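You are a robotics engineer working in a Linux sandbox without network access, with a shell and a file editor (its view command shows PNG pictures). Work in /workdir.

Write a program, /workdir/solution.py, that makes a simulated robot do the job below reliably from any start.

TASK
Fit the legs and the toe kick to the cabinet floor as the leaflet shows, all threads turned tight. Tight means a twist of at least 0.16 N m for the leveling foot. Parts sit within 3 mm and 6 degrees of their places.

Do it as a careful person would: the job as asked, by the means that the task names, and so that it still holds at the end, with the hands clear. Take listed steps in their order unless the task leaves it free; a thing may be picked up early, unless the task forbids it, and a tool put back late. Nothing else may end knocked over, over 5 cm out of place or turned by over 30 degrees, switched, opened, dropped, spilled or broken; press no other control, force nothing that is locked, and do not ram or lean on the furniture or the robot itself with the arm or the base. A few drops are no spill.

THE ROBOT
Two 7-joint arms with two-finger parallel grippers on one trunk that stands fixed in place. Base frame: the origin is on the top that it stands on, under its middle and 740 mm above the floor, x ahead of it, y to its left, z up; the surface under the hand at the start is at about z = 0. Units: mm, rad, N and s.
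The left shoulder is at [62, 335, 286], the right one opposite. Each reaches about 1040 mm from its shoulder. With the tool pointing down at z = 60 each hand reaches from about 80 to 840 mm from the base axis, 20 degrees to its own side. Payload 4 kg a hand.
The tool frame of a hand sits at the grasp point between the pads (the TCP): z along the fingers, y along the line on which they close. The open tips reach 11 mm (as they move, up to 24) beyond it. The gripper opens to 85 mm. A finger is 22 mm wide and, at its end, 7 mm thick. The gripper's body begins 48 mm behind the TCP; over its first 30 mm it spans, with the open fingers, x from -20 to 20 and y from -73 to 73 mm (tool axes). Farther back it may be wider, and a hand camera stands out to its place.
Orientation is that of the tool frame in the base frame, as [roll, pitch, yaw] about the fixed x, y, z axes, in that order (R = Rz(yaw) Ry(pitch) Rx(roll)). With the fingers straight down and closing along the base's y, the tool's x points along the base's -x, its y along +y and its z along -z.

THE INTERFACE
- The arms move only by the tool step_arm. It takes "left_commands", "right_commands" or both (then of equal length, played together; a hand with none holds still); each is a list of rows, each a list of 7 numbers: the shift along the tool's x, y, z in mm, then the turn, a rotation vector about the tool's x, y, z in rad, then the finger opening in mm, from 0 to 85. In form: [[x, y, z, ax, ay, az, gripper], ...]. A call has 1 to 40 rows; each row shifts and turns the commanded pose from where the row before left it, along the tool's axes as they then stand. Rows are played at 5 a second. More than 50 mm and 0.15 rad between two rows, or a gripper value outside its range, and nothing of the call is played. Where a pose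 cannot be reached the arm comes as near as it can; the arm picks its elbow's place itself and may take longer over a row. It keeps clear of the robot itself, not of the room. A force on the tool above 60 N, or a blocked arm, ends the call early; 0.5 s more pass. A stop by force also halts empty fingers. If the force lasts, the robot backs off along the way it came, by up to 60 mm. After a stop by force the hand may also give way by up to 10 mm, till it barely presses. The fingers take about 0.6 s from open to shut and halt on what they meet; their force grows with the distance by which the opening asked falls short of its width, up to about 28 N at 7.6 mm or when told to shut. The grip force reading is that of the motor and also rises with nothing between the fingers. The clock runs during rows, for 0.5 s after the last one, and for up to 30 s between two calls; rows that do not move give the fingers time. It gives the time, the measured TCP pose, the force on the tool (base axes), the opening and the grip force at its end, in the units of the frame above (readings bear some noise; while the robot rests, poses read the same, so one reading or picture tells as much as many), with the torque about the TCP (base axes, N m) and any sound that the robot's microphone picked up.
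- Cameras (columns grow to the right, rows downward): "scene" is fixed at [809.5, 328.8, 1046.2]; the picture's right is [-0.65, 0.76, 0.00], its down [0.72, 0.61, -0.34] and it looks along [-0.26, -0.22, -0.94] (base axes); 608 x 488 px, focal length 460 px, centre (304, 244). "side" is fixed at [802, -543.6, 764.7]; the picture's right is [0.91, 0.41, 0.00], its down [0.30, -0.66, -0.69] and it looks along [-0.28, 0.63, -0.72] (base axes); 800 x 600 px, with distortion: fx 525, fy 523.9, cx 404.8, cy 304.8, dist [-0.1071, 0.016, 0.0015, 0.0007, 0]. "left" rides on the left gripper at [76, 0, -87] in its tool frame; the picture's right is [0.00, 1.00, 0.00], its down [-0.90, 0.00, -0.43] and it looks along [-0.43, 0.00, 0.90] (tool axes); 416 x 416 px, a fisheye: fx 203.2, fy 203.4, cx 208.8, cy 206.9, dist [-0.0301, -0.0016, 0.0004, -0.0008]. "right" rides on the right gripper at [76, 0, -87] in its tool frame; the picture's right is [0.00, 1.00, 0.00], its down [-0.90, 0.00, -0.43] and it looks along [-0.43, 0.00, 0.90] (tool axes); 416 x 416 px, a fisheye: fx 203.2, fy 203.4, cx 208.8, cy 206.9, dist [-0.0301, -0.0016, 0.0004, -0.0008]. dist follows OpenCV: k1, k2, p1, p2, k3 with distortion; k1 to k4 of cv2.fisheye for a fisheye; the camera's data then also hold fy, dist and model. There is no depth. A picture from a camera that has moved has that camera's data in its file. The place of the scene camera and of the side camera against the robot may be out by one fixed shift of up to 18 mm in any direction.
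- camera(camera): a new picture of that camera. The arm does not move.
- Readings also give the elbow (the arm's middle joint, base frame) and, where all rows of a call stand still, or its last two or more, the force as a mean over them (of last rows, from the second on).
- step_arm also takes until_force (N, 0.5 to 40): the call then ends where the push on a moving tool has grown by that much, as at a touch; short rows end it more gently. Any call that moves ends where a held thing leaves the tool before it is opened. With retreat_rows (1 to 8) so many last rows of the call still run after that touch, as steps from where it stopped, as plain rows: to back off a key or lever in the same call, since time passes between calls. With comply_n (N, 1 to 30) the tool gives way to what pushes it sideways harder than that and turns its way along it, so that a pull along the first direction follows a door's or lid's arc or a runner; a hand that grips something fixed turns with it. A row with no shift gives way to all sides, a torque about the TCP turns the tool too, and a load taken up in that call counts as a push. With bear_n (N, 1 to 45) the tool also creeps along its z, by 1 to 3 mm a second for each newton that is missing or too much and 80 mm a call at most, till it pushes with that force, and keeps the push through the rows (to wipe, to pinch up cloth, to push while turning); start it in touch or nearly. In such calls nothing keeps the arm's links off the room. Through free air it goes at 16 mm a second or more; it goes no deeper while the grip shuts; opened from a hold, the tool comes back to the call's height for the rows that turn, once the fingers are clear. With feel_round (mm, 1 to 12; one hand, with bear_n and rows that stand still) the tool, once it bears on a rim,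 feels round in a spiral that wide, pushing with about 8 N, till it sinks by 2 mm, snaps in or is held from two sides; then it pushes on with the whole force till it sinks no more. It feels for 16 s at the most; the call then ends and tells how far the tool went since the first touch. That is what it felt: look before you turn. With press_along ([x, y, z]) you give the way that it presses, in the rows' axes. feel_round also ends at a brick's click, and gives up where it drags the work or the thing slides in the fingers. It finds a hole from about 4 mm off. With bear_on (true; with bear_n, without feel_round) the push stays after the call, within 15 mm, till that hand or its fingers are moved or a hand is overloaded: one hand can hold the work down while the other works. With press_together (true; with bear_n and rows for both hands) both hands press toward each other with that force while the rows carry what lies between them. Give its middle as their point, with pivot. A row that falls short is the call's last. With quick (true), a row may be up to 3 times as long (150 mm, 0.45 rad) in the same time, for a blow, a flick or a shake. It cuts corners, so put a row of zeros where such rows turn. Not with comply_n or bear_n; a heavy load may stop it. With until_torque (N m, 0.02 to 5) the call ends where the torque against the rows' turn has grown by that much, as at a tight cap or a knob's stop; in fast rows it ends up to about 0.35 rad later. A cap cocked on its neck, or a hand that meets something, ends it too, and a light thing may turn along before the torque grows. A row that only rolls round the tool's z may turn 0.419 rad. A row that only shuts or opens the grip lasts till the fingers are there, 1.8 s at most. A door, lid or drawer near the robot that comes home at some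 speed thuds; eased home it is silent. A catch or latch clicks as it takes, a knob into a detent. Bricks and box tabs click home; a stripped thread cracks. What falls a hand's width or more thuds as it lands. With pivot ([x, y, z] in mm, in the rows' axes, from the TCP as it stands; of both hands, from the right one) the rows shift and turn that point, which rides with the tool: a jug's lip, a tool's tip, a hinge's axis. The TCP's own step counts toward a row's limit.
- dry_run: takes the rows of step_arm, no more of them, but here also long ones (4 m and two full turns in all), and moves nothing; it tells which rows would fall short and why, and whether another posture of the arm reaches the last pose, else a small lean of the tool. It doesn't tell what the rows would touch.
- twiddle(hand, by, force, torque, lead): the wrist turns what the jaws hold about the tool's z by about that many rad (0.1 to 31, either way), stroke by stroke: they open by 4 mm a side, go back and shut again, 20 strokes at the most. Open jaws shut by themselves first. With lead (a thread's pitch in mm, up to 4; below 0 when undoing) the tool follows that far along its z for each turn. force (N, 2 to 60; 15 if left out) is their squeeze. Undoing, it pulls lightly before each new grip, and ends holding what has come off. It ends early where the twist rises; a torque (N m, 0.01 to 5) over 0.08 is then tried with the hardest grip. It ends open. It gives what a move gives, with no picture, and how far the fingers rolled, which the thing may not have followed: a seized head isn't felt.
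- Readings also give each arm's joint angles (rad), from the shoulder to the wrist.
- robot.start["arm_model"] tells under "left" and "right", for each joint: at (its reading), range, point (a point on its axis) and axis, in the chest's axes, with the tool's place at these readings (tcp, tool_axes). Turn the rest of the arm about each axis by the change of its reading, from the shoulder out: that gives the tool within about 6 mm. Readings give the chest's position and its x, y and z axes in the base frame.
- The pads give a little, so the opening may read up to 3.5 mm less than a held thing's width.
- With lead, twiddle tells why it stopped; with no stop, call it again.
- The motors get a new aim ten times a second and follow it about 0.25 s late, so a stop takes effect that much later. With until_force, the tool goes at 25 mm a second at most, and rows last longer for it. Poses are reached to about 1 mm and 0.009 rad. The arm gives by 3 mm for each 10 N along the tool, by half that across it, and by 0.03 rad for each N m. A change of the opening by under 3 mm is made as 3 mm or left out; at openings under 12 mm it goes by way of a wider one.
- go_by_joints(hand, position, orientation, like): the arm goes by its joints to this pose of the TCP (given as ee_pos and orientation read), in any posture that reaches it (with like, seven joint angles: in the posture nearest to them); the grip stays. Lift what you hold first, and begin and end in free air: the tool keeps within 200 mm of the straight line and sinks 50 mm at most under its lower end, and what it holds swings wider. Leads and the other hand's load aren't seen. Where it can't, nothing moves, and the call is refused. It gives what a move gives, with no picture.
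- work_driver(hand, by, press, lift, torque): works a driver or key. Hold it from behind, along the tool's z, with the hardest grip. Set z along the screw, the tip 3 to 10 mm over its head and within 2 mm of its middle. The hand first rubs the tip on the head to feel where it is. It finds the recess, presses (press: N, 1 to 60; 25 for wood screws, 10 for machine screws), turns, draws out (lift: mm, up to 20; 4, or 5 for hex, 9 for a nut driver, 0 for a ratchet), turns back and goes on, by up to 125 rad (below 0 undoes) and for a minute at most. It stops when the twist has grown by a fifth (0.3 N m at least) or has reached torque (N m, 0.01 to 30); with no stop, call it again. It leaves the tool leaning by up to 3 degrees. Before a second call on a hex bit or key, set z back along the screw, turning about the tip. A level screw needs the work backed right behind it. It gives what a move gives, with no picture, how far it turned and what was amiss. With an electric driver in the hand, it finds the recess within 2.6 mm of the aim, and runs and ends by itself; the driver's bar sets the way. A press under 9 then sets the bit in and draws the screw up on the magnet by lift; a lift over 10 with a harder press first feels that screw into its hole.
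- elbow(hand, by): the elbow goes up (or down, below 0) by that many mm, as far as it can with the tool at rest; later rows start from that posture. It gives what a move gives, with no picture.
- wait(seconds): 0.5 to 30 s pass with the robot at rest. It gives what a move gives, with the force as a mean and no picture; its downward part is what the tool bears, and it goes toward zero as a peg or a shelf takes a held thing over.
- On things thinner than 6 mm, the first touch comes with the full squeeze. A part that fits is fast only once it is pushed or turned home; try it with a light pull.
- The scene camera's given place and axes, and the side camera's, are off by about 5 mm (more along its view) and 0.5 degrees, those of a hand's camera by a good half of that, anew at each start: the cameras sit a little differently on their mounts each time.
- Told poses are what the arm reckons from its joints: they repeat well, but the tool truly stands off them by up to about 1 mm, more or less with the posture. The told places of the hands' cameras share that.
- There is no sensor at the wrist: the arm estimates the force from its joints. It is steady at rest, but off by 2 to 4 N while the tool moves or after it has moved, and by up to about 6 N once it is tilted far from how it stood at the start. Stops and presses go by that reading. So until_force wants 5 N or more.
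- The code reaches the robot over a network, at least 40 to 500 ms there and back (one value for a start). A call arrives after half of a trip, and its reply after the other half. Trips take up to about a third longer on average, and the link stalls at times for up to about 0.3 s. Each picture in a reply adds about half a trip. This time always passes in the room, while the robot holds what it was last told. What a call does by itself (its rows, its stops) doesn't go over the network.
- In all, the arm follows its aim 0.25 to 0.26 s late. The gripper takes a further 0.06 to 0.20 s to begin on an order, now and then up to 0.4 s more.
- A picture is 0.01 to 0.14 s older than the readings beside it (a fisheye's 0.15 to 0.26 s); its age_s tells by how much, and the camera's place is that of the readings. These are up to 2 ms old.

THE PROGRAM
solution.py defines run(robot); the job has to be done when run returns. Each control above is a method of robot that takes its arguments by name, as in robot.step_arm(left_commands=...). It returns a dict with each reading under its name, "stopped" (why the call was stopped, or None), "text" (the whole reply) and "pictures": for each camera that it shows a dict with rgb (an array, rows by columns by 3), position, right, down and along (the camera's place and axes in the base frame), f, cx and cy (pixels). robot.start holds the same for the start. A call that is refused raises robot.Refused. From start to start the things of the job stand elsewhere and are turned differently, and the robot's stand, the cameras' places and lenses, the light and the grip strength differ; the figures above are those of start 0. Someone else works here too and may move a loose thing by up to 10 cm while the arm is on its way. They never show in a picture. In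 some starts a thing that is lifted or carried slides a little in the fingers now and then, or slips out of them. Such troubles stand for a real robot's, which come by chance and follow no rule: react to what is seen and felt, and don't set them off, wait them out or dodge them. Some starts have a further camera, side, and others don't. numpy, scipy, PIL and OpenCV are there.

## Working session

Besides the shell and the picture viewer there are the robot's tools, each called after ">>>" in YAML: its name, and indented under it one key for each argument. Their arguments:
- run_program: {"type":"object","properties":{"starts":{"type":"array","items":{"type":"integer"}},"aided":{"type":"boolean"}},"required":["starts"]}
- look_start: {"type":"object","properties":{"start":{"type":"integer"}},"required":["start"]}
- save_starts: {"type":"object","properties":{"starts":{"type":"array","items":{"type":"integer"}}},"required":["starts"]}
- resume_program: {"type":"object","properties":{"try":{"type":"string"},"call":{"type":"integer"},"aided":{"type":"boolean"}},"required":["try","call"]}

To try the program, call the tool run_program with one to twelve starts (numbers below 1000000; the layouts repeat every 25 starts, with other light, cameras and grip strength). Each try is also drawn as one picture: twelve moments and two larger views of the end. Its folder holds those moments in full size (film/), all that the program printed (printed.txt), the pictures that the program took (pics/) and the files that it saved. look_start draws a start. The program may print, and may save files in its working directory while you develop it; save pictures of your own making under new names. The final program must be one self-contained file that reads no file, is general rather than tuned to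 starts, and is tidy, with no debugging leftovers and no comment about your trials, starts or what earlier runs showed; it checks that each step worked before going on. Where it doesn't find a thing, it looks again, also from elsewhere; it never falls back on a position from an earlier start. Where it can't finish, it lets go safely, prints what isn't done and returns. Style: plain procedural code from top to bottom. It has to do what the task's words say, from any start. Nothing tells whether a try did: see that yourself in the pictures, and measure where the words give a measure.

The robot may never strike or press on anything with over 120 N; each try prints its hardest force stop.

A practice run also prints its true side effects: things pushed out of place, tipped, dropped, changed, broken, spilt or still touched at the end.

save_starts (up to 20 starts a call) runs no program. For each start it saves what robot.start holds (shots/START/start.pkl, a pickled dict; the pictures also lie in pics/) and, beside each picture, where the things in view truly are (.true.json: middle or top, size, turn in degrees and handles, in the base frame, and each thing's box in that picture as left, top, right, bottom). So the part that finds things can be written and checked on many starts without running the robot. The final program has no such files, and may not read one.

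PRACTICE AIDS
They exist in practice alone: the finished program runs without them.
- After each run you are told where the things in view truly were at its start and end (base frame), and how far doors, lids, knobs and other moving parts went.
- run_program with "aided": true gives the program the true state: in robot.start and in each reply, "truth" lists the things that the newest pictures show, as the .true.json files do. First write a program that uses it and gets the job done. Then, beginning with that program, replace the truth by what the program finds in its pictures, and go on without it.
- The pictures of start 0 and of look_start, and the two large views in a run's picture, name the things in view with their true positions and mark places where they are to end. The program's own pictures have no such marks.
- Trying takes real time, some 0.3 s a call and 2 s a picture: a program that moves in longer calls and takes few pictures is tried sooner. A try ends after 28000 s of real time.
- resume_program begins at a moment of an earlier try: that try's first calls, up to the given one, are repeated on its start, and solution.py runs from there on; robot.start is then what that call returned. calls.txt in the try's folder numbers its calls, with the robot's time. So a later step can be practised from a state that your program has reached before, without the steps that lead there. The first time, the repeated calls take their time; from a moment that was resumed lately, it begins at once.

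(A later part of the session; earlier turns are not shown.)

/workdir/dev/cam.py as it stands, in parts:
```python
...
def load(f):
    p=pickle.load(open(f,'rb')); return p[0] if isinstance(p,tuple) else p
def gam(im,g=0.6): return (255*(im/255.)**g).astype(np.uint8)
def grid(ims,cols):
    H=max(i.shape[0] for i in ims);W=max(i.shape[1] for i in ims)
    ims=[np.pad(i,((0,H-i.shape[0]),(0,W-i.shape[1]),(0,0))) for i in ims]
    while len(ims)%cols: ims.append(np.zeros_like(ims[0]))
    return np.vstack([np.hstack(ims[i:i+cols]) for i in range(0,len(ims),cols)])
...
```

View /workdir/v2.png

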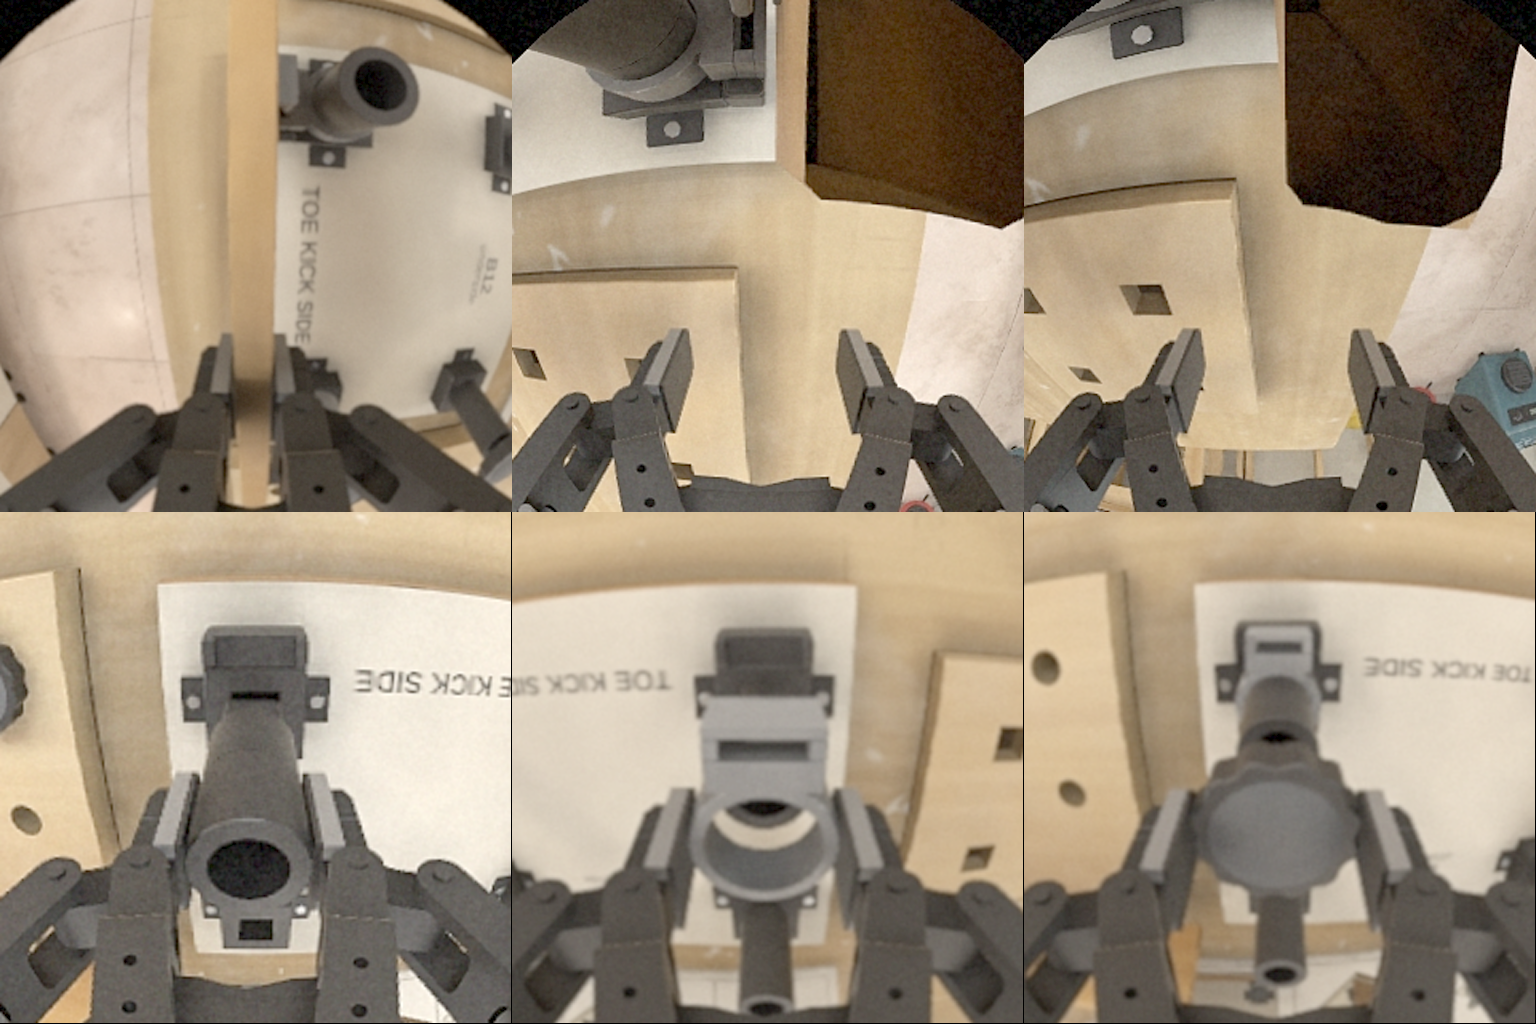

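```bash
cd /workdir
python3 - <<'E'
import sys; sys.path.insert(0,'/workdir/dev')
from cam import *
ims=[cv2.imread(f'shots/{s}/pics/000_left.png')[0:250,30:400] for s in range(25)]
cv2.imwrite('/workdir/v2.png',grid(ims,5))
E
```

```text
(no output)
```

View /workdir/v2.png

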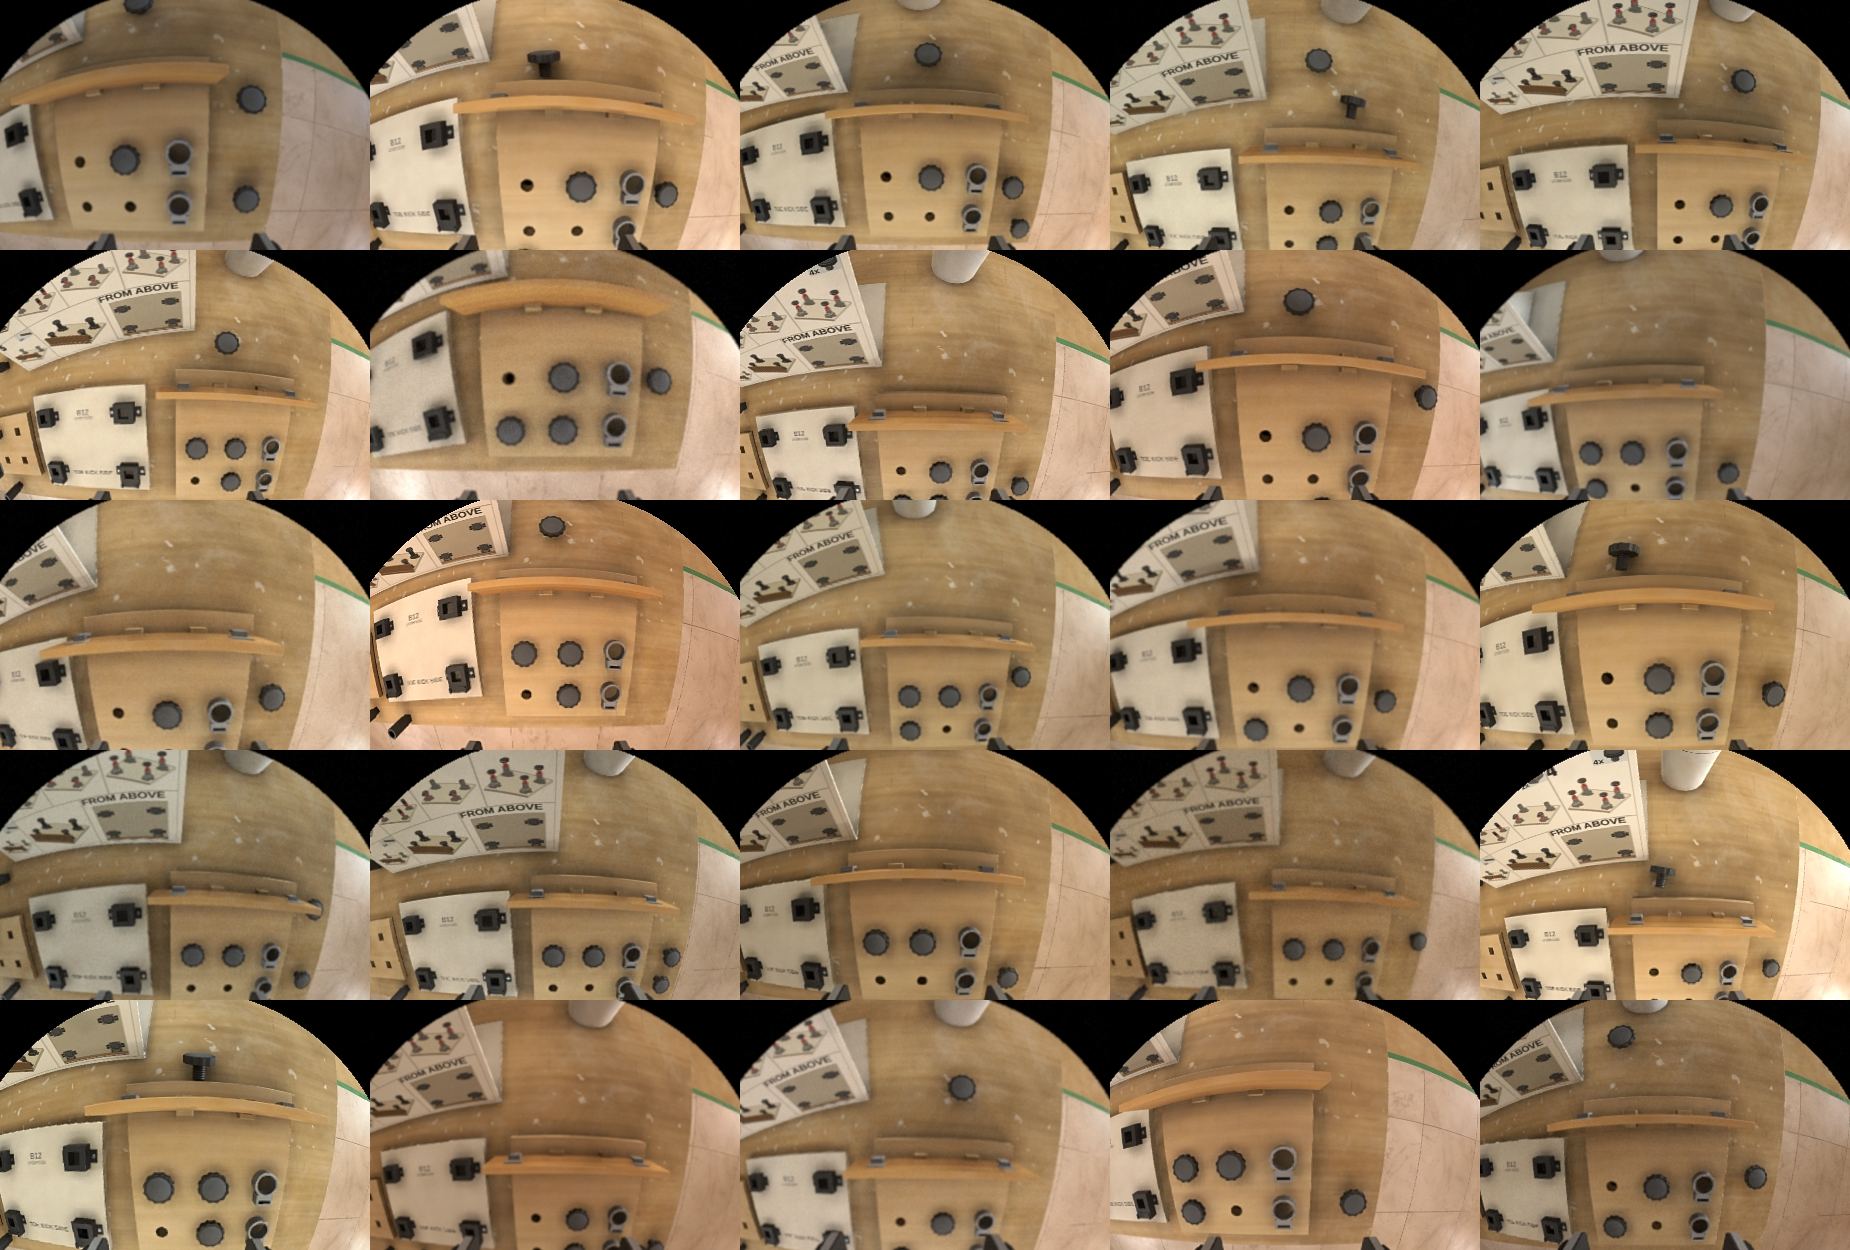

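```bash
mkdir -p /workdir/src; cd /workdir/src; cat > a_geometry.py <<'E'
"""Fits the legs and the toe kick to a cabinet floor.

Order of the leaflet: four leg tubes into the sockets, two rings over the tubes of the toe kick
side, four leveling feet screwed tight, the toe kick board hooked into the rings.

Every thing is a model made of convex solids. The hand cameras find the models in their pictures;
the same models tell which grips are free. Lengths are in mm, and a pose is a 4 x 4 matrix.
"""
import itertools

import cv2
import numpy as np
from scipy import ndimage
from scipy.spatial.transform import Rotation

X, Y, Z = np.eye(3)
HANDS = ("left", "right")


# ---------------------------------------------------------------- poses

def frame(place=(0, 0, 0), turn=(0, 0, 0)):
    """The pose with this place and this rotation vector."""
    pose = np.eye(4)
    pose[:3, :3] = cv2.Rodrigues(np.array(turn, float))[0]
    pose[:3, 3] = place
    return pose


def turned(axis, degrees):
    return frame(turn=np.asarray(axis) * np.radians(degrees))


def inverse(pose):
    back = np.eye(4)
    back[:3, :3] = pose[:3, :3].T
    back[:3, 3] = -pose[:3, :3].T @ pose[:3, 3]
    return back


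def apply(pose, points):
    return np.asarray(points, float) @ pose[:3, :3].T + pose[:3, 3]


def unit(vectors):
    return vectors / (np.linalg.norm(vectors, axis=-1, keepdims=True) + 1e-12)


def rotation_vector(matrix):
    return Rotation.from_matrix(matrix[:3, :3]).as_rotvec()


def swing(start, end):
    """The rotation vector of the shortest turn from one direction to another."""
    axis = np.cross(start, end)
    if np.linalg.norm(axis) < 1e-9:
        axis = np.cross(start, X if abs(start[0]) < 0.9 else Y) * 1e-9
    return axis / np.linalg.norm(axis) * np.arctan2(np.linalg.norm(axis), start @ end)


def yaw_of(pose):
    return np.degrees(np.arctan2(pose[1, 0] - pose[0, 1], pose[0, 0] + pose[1, 1]))


def tilt_of(pose):
    return np.degrees(np.arccos(np.clip(pose[2, 2], -1, 1)))


# ---------------------------------------------------------------- models

def rectangle(x0, x1, y0, y1):
    return np.array([[x0, y0], [x1, y0], [x1, y1], [x0, y1]], float)


def circle(radius, corners=24):
    angles = np.arange(corners) * 2 * np.pi / corners
    return radius * np.stack([np.cos(angles), np.sin(angles)], 1)


def edge_samples(starts, ends, first, second, spacing):
    """Rows of: point, direction of its edge, and the two vectors that belong to that edge."""
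    rows = []
    for a, b, u, v in zip(starts, ends, first, second):
        count = int(np.linalg.norm(b - a) / spacing + 0.987)
        points = a + (np.arange(count)[:, None] + 0.5) / max(count, 1) * (b - a)
        rows.append(np.hstack([points, np.tile(np.r_[unit(b - a), u, v], (count, 1))]))
    return np.vstack(rows).reshape(-1, 4, 3)


def prism(outline, z0, z1, pose=np.eye(4), spacing=2.5):
    """A convex solid: an anticlockwise outline drawn up from z0 to z1, then put at the pose."""
    count = len(outline)
    low, high = (apply(pose, np.c_[outline, np.full(count, z)]) for z in (z0, z1))
    up = np.tile(pose[:3, 2], (count, 1))
    sides = unit(np.cross(np.roll(low, -1, 0) - low, up))
    normals = np.vstack([sides, up[0], -up[0]])
    edges = edge_samples(np.vstack([low, high, low]),
                         np.vstack([np.roll(low, -1, 0), np.roll(high, -1, 0), high]),
                         np.vstack([sides, sides, sides]),
                         np.vstack([-up, up, np.roll(sides, 1, 0)]), spacing)
    corners = np.vstack([low, high])
    return {"normals": normals, "offsets": (corners @ normals.T).max(0), "edges": edges,
            "corners": corners, "middle": corners.mean(0),
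            "radius": np.linalg.norm(corners - corners.mean(0), axis=1).max()}


def opening_rim(outline, z, pose=np.eye(4), spacing=2.0):
    """The rim of a dark opening in a face that looks along the pose's z."""
    points = apply(pose, np.c_[outline, np.full(len(outline), z)])
    ends = np.roll(points, -1, 0)
    up = np.tile(pose[:3, 2], (len(points), 1))
    return edge_samples(points, ends, up, unit(np.cross(ends - points, up)), spacing)


def model(solids, rims=()):
    return {"solids": list(solids), "edges": np.vstack([solid["edges"] for solid in solids]),
            "rims": np.vstack(list(rims) + [np.zeros((0, 4, 3))]),
            "corners": np.vstack([solid["corners"] for solid in solids])}


def distance_to(shape, pose, points):
    """How far each point lies outside the shape (at least); below zero inside it."""
    local = apply(inverse(pose), points)
    return np.min([(local @ solid["normals"].T - solid["offsets"]).max(-1)
                   for solid in shape["solids"]], axis=0)


def entry_of_rays(shape, pose, origin, ends):
    """The share of the way from origin to each end at which the ray meets the shape, or inf."""
    back = inverse(pose)
    origin = apply(back, origin)
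    rays = apply(back, ends) - origin
    squares = (rays * rays).sum(1)
    entry = np.full(len(rays), np.inf)
    for solid in shape["solids"]:
        towards = solid["middle"] - origin
        near = np.nonzero(towards @ towards - np.maximum(rays @ towards, 0) ** 2 / squares
                          < solid["radius"] ** 2)[0]
        if len(near):
            rates = rays[near] @ solid["normals"].T + 1e-12
            shares = (solid["offsets"] - solid["normals"] @ origin) / rates
            first = np.where(rates < 0, shares, 0).max(1).clip(0)
            last = np.where(rates > 0, shares, np.inf).min(1)
            entry[near] = np.minimum(entry[near], np.where(first < last, first, np.inf))
    return entry
E
cat > /workdir/dev/dims.py <<'E'
import sys; sys.path.insert(0,'/workdir/dev'); sys.path.insert(0,'/workdir/src')
from cam import load,gam,grid,rect,ruled
from a_geometry import *
from cam import project as proj
import pickle
np.set_printoptions(precision=2,suppress=True,linewidth=200)
def mkview(p,delta=np.eye(4),w=85):
    C=np.eye(4); C[:3,0]=p['right'];C[:3,1]=p['down'];C[:3,2]=p['along'];C[:3,3]=p['position']
    U,_,V=np.linalg.svd(C[:3,:3]); C[:3,:3]=U@V
    v=dict(p); v['told']=C; rgb=p['rgb'].astype(np.float32)
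    v['f_']=cv2.GaussianBlur(rgb[...,0]*0.6+rgb[...,1]*0.4,(0,0),0.6); v['w']=w
    v['u_']=cv2.GaussianBlur(rgb[...,0]-rgb[...,2]*0.55,(0,0),0.6)
    setcam(v,delta); return v
def setcam(v,delta):
    C=v['told']@delta; v['C']=C; v['right'],v['down'],v['along'],v['position']=C[:3,0],C[:3,1],C[:3,2],C[:3,3]
def samples(shape,T,v):
    c=v['position']; E=shape['edges']; P=apply(T,E[:,0]); D=E[:,1:]@T[:3,:3].T; ray=P-c
    a=(D[:,1]*ray).sum(1); b=(D[:,2]*ray).sum(1); idx=np.nonzero(a*b<0)[0]
    m=unit(np.cross(D[idx,0],ray[idx])); m*=np.sign((m*(D[idx,1]+D[idx,2])).sum(1))[:,None]
    ok=np.isinf(entry_of_rays(shape,T,c,P[idx]+m*0.3))&np.isinf(entry_of_rays(shape,T,c,P[idx]+m*2))
    idx=idx[ok]; m=m[ok]
    R=shape['rims']; Q=apply(T,R[:,0]); D=R[:,1:]@T[:3,:3].T; ray=Q-c
    j=np.nonzero((D[:,1]*unit(ray)).sum(1)<-0.3)[0]
    mm=unit(np.cross(D[j,0],ray[j])); mm*=np.sign((mm*D[j,2]).sum(1))[:,None]
    ok=entry_of_rays(shape,T,c,Q[j])>0.995; j=j[ok]; mm=mm[ok]
    return np.r_[idx,j+len(E)],np.vstack([m,mm])
def allpts(shape): return np.vstack([shape['edges'][:,0],shape['rims'][:,0]])
def search(v,P,m,rng,key='f_',minst=4):
    uv=proj(v,P); n=unit(proj(v,P+m*0.5)-uv); s=np.arange(-rng,rng+.01,.5)
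    xy=(uv[:,None]+n[:,None]*s[None,:,None]).astype(np.float32)
    pr=cv2.remap(v[key],xy[...,0],xy[...,1],cv2.INTER_CUBIC); g=np.gradient(pr,.5,axis=1)
    k=(g*np.exp(-.5*(s/rng)**2))[:,1:-1].argmax(1)+1; i=np.arange(len(k)); a,b,c=g[i,k-1],g[i,k],g[i,k+1]
    off=s[k]+.5*np.clip(.5*(a-c)/np.minimum(a-2*b+c,-1e-6),-1,1)
    ok=(b>minst)&(b>=a)&(b>=c)&(np.hypot(uv[:,0]-208,uv[:,1]-207)<195)
    if v['w']>=70: ok&=uv[:,1]<228
    return uv+n*off[:,None],n,ok,b
def bundle(build,dims,free,obs,poses,psig,cams,csig,key='f_',rngs=(10,6,4,3,2.5,2.5),bias0=0,bsig=1):
    # obs: (view, pose index, camera index)
    names=list(free); nd=len(names); poses=[p.copy() for p in poses]; cams=[c.copy() for c in cams]; bias=bias0
    cacc=np.zeros((len(cams),6)); pacc=np.zeros((len(poses),6)); d0=dict(dims)
    for it,rng in enumerate(rngs):
        shape=build(dims); A=allpts(shape); dA=[]
        for k in names:
            d=dict(dims); d[k]+=1e-4; dA.append((allpts(build(d))-A)/1e-4)
        N=nd+6*len(poses)+6*len(cams)+1; H=np.zeros((N,N)); g=np.zeros(N); res=[]
        for v,pi,ci in obs:
            setcam(v,cams[ci]); T=poses[pi]; idx,m=samples(shape,T,v); P=apply(T,A[idx])
            if len(P)==0: continue
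            q,n,ok,st=search(v,P,m,rng,key); uv=proj(v,P); r=((q-uv)*n).sum(1)-bias
            G=np.stack([((proj(v,P+e*.01)-uv)*n).sum(1)/.01 for e in np.eye(3)],1)
            J=np.zeros((len(P),N))
            for i in range(nd): J[:,i]=(G*(dA[i][idx]@T[:3,:3].T)).sum(1)
            o=nd+6*pi; J[:,o:o+3]=G; J[:,o+3:o+6]=np.cross(P-T[:3,3],G)
            o=nd+6*len(poses)+6*ci; C=v['C']; J[:,o:o+3]=-G@C[:3,:3]; J[:,o+3:o+6]=-np.cross(P-C[:3,3],G)@C[:3,:3]; J[:,-1]=1
            w=ok/(1+(r/(rng/5))**2)*np.minimum(st/12,1); H+=J.T@(J*w[:,None]); g+=J.T@(w*r); res.append(r[ok]); v['dbg']=(uv,q,ok)
        pri=np.r_[np.full(nd,1/(1e-3 if it<2 else 3)**2),np.tile(1/np.array(psig,float)**2,len(poses)),np.tile(1/np.array(csig,float)**2,len(cams)),1/bsig**2]
        cur=np.r_[[dims[k]-d0[k] for k in names],pacc.ravel(),cacc.ravel(),bias-bias0]
        x=np.linalg.solve(H+np.diag(pri),g-pri*cur); dims=dict(dims)
        for i,k in enumerate(names): dims[k]+=x[i]
        for i in range(len(poses)):
            d=x[nd+6*i:nd+6*i+6]; pacc[i]+=d; T=poses[i]; T[:3,:3]=frame(turn=d[3:])[:3,:3]@T[:3,:3]; T[:3,3]+=d[:3]
        for i in range(len(cams)):
            d=x[nd+6*len(poses)+6*i:][:6]; cacc[i]+=d; cams[i]=cams[i]@frame(d[:3],d[3:])
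        bias+=x[-1]
    r=np.concatenate(res); sd=np.sqrt(np.diag(np.linalg.inv(H+np.diag(pri))))
    print('n',len(r),'mad',np.median(np.abs(r)).round(3),'bias',round(bias,2),{k:(round(float(dims[k]),2),round(float(sd[i]),2)) for i,k in enumerate(names)})
    for T in poses: print(' pose',T[:3,3],round(yaw_of(T),2),round(tilt_of(T),2))
    for c in cams: print(' cam',c[:3,3],np.degrees(rotation_vector(c)))
    return dims,poses,cams,bias
def draw(v,s=3,size=None):
    uv,q,ok=v['dbg']; im=cv2.resize(gam(v['rgb'][...,::-1]),None,fx=s,fy=s,interpolation=cv2.INTER_CUBIC)
    for a,o in zip(uv,ok): cv2.circle(im,tuple(((a+.5)*s).astype(int)),1,(0,255,0) if o else (0,0,255),-1)
    if size:
        c=((np.median(uv,0))*s).astype(int).clip(size//2,416*s-size//2); im=im[c[1]-size//2:c[1]+size//2,c[0]-size//2:c[0]+size//2]
    return im
E
cat > /workdir/dev/d1.py <<'E'
from dims import *
def floor(d):
    S=[];R=[]
    for sx in(-1,1):
        for sy in(-1,1):
            T=frame((sx*d['sx'],sy*d['sy'],0)); h=d['h']
            S.append(prism(rectangle(-h,h,-h,h),d['zp'],d['zt'],T))
            S.append(prism(rectangle(-d['tw'],d['tw'],-d['tl'],d['tl']),d['zp'],d['ztab'],T))
            R.append(opening_rim(rectangle(-d['hole'],d['hole'],-d['hole'],d['hole']),d['zt'],T))
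            if sx>0:
                S.append(prism(rectangle(20.1,d['ex'],-d['ew'],d['ew']),d['zp'],d['ze'],T))
                S.append(prism(rectangle(25.1,d['cx'],d['c0'],d['c1']),30.1,d['zc'],T))
                S.append(prism(rectangle(25.1,d['cx'],-d['c1'],-d['c0']),30.1,d['zc'],T))
    return model(S,R)
d=dict(sx=72,sy=105,h=22.1,zp=16.01,zt=40.1,tw=12.1,tl=37.1,ztab=19.1,hole=11.4,ex=36.1,ew=22.1,ze=39.1,cx=37.1,c0=17.1,c1=22,zc=46)
if __name__=='__main__':
    V=[mkview(load(f'/workdir/runs/008_start7/calR{i}.pkl')) for i in range(8)]
    V2=[mkview(load(f'/workdir/runs/005_start0/sock{i}.pkl')) for i in range(6)]
    obs=[(v,0,0) for v in V]+[(v,1,1) for v in V2]
    d,P,C,b=bundle(floor,d,[k for k in d if k not in('zc','c0')],obs,[frame((504,-25,0)),frame((521,7,0),(0,0,.07))],[20,20,.01,1e-4,1e-4,.1],[np.eye(4)]*2,[4,4,4,.01,.01,.01],rngs=(10,8,6,4,3,2.5,2.5,2.5,2.5))
    pickle.dump(C,open('/workdir/dev/cams.pkl','wb'))
    cv2.imwrite('/workdir/v.png',grid([draw(v,2)[60:560,166:666] for v in V[1:2]+V[4:]+V2[3:6]],4))
E
cd /workdir/dev; time python3 d1.py
```

```text
n 3548 mad 0.221 bias -0.17 {'sx': (72.08, 0.04), 'sy': (105.36, 0.05), 'h': (21.9, 0.07), 'zp': (18.86, 0.43), 'zt': (40.79, 0.42), 'tw': (11.8, 0.08), 'tl': (35.85, 0.08), 'ztab': (21.34, 0.45), 'hole': (11.33, 0.08), 'ex': (35.63, 0.13), 'ew': (21.68, 0.11), 'ze': (41.43, 0.53), 'cx': (35.59, 0.17), 'c1': (21.76, 0.11)}
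 pose [503.11 -25.04  -0.  ] -0.26 0.0
 pose [520.54   7.88   0.  ] 4.13 0.0
 cam [ 2.87 -0.9  -7.48] [-0.19  0.24 -0.21]
 cam [0.84 4.75 2.32] [ 0.2  -0.2   0.16]
real	0m2.819s
user	0m4.080s
sys	0m0.180s
```

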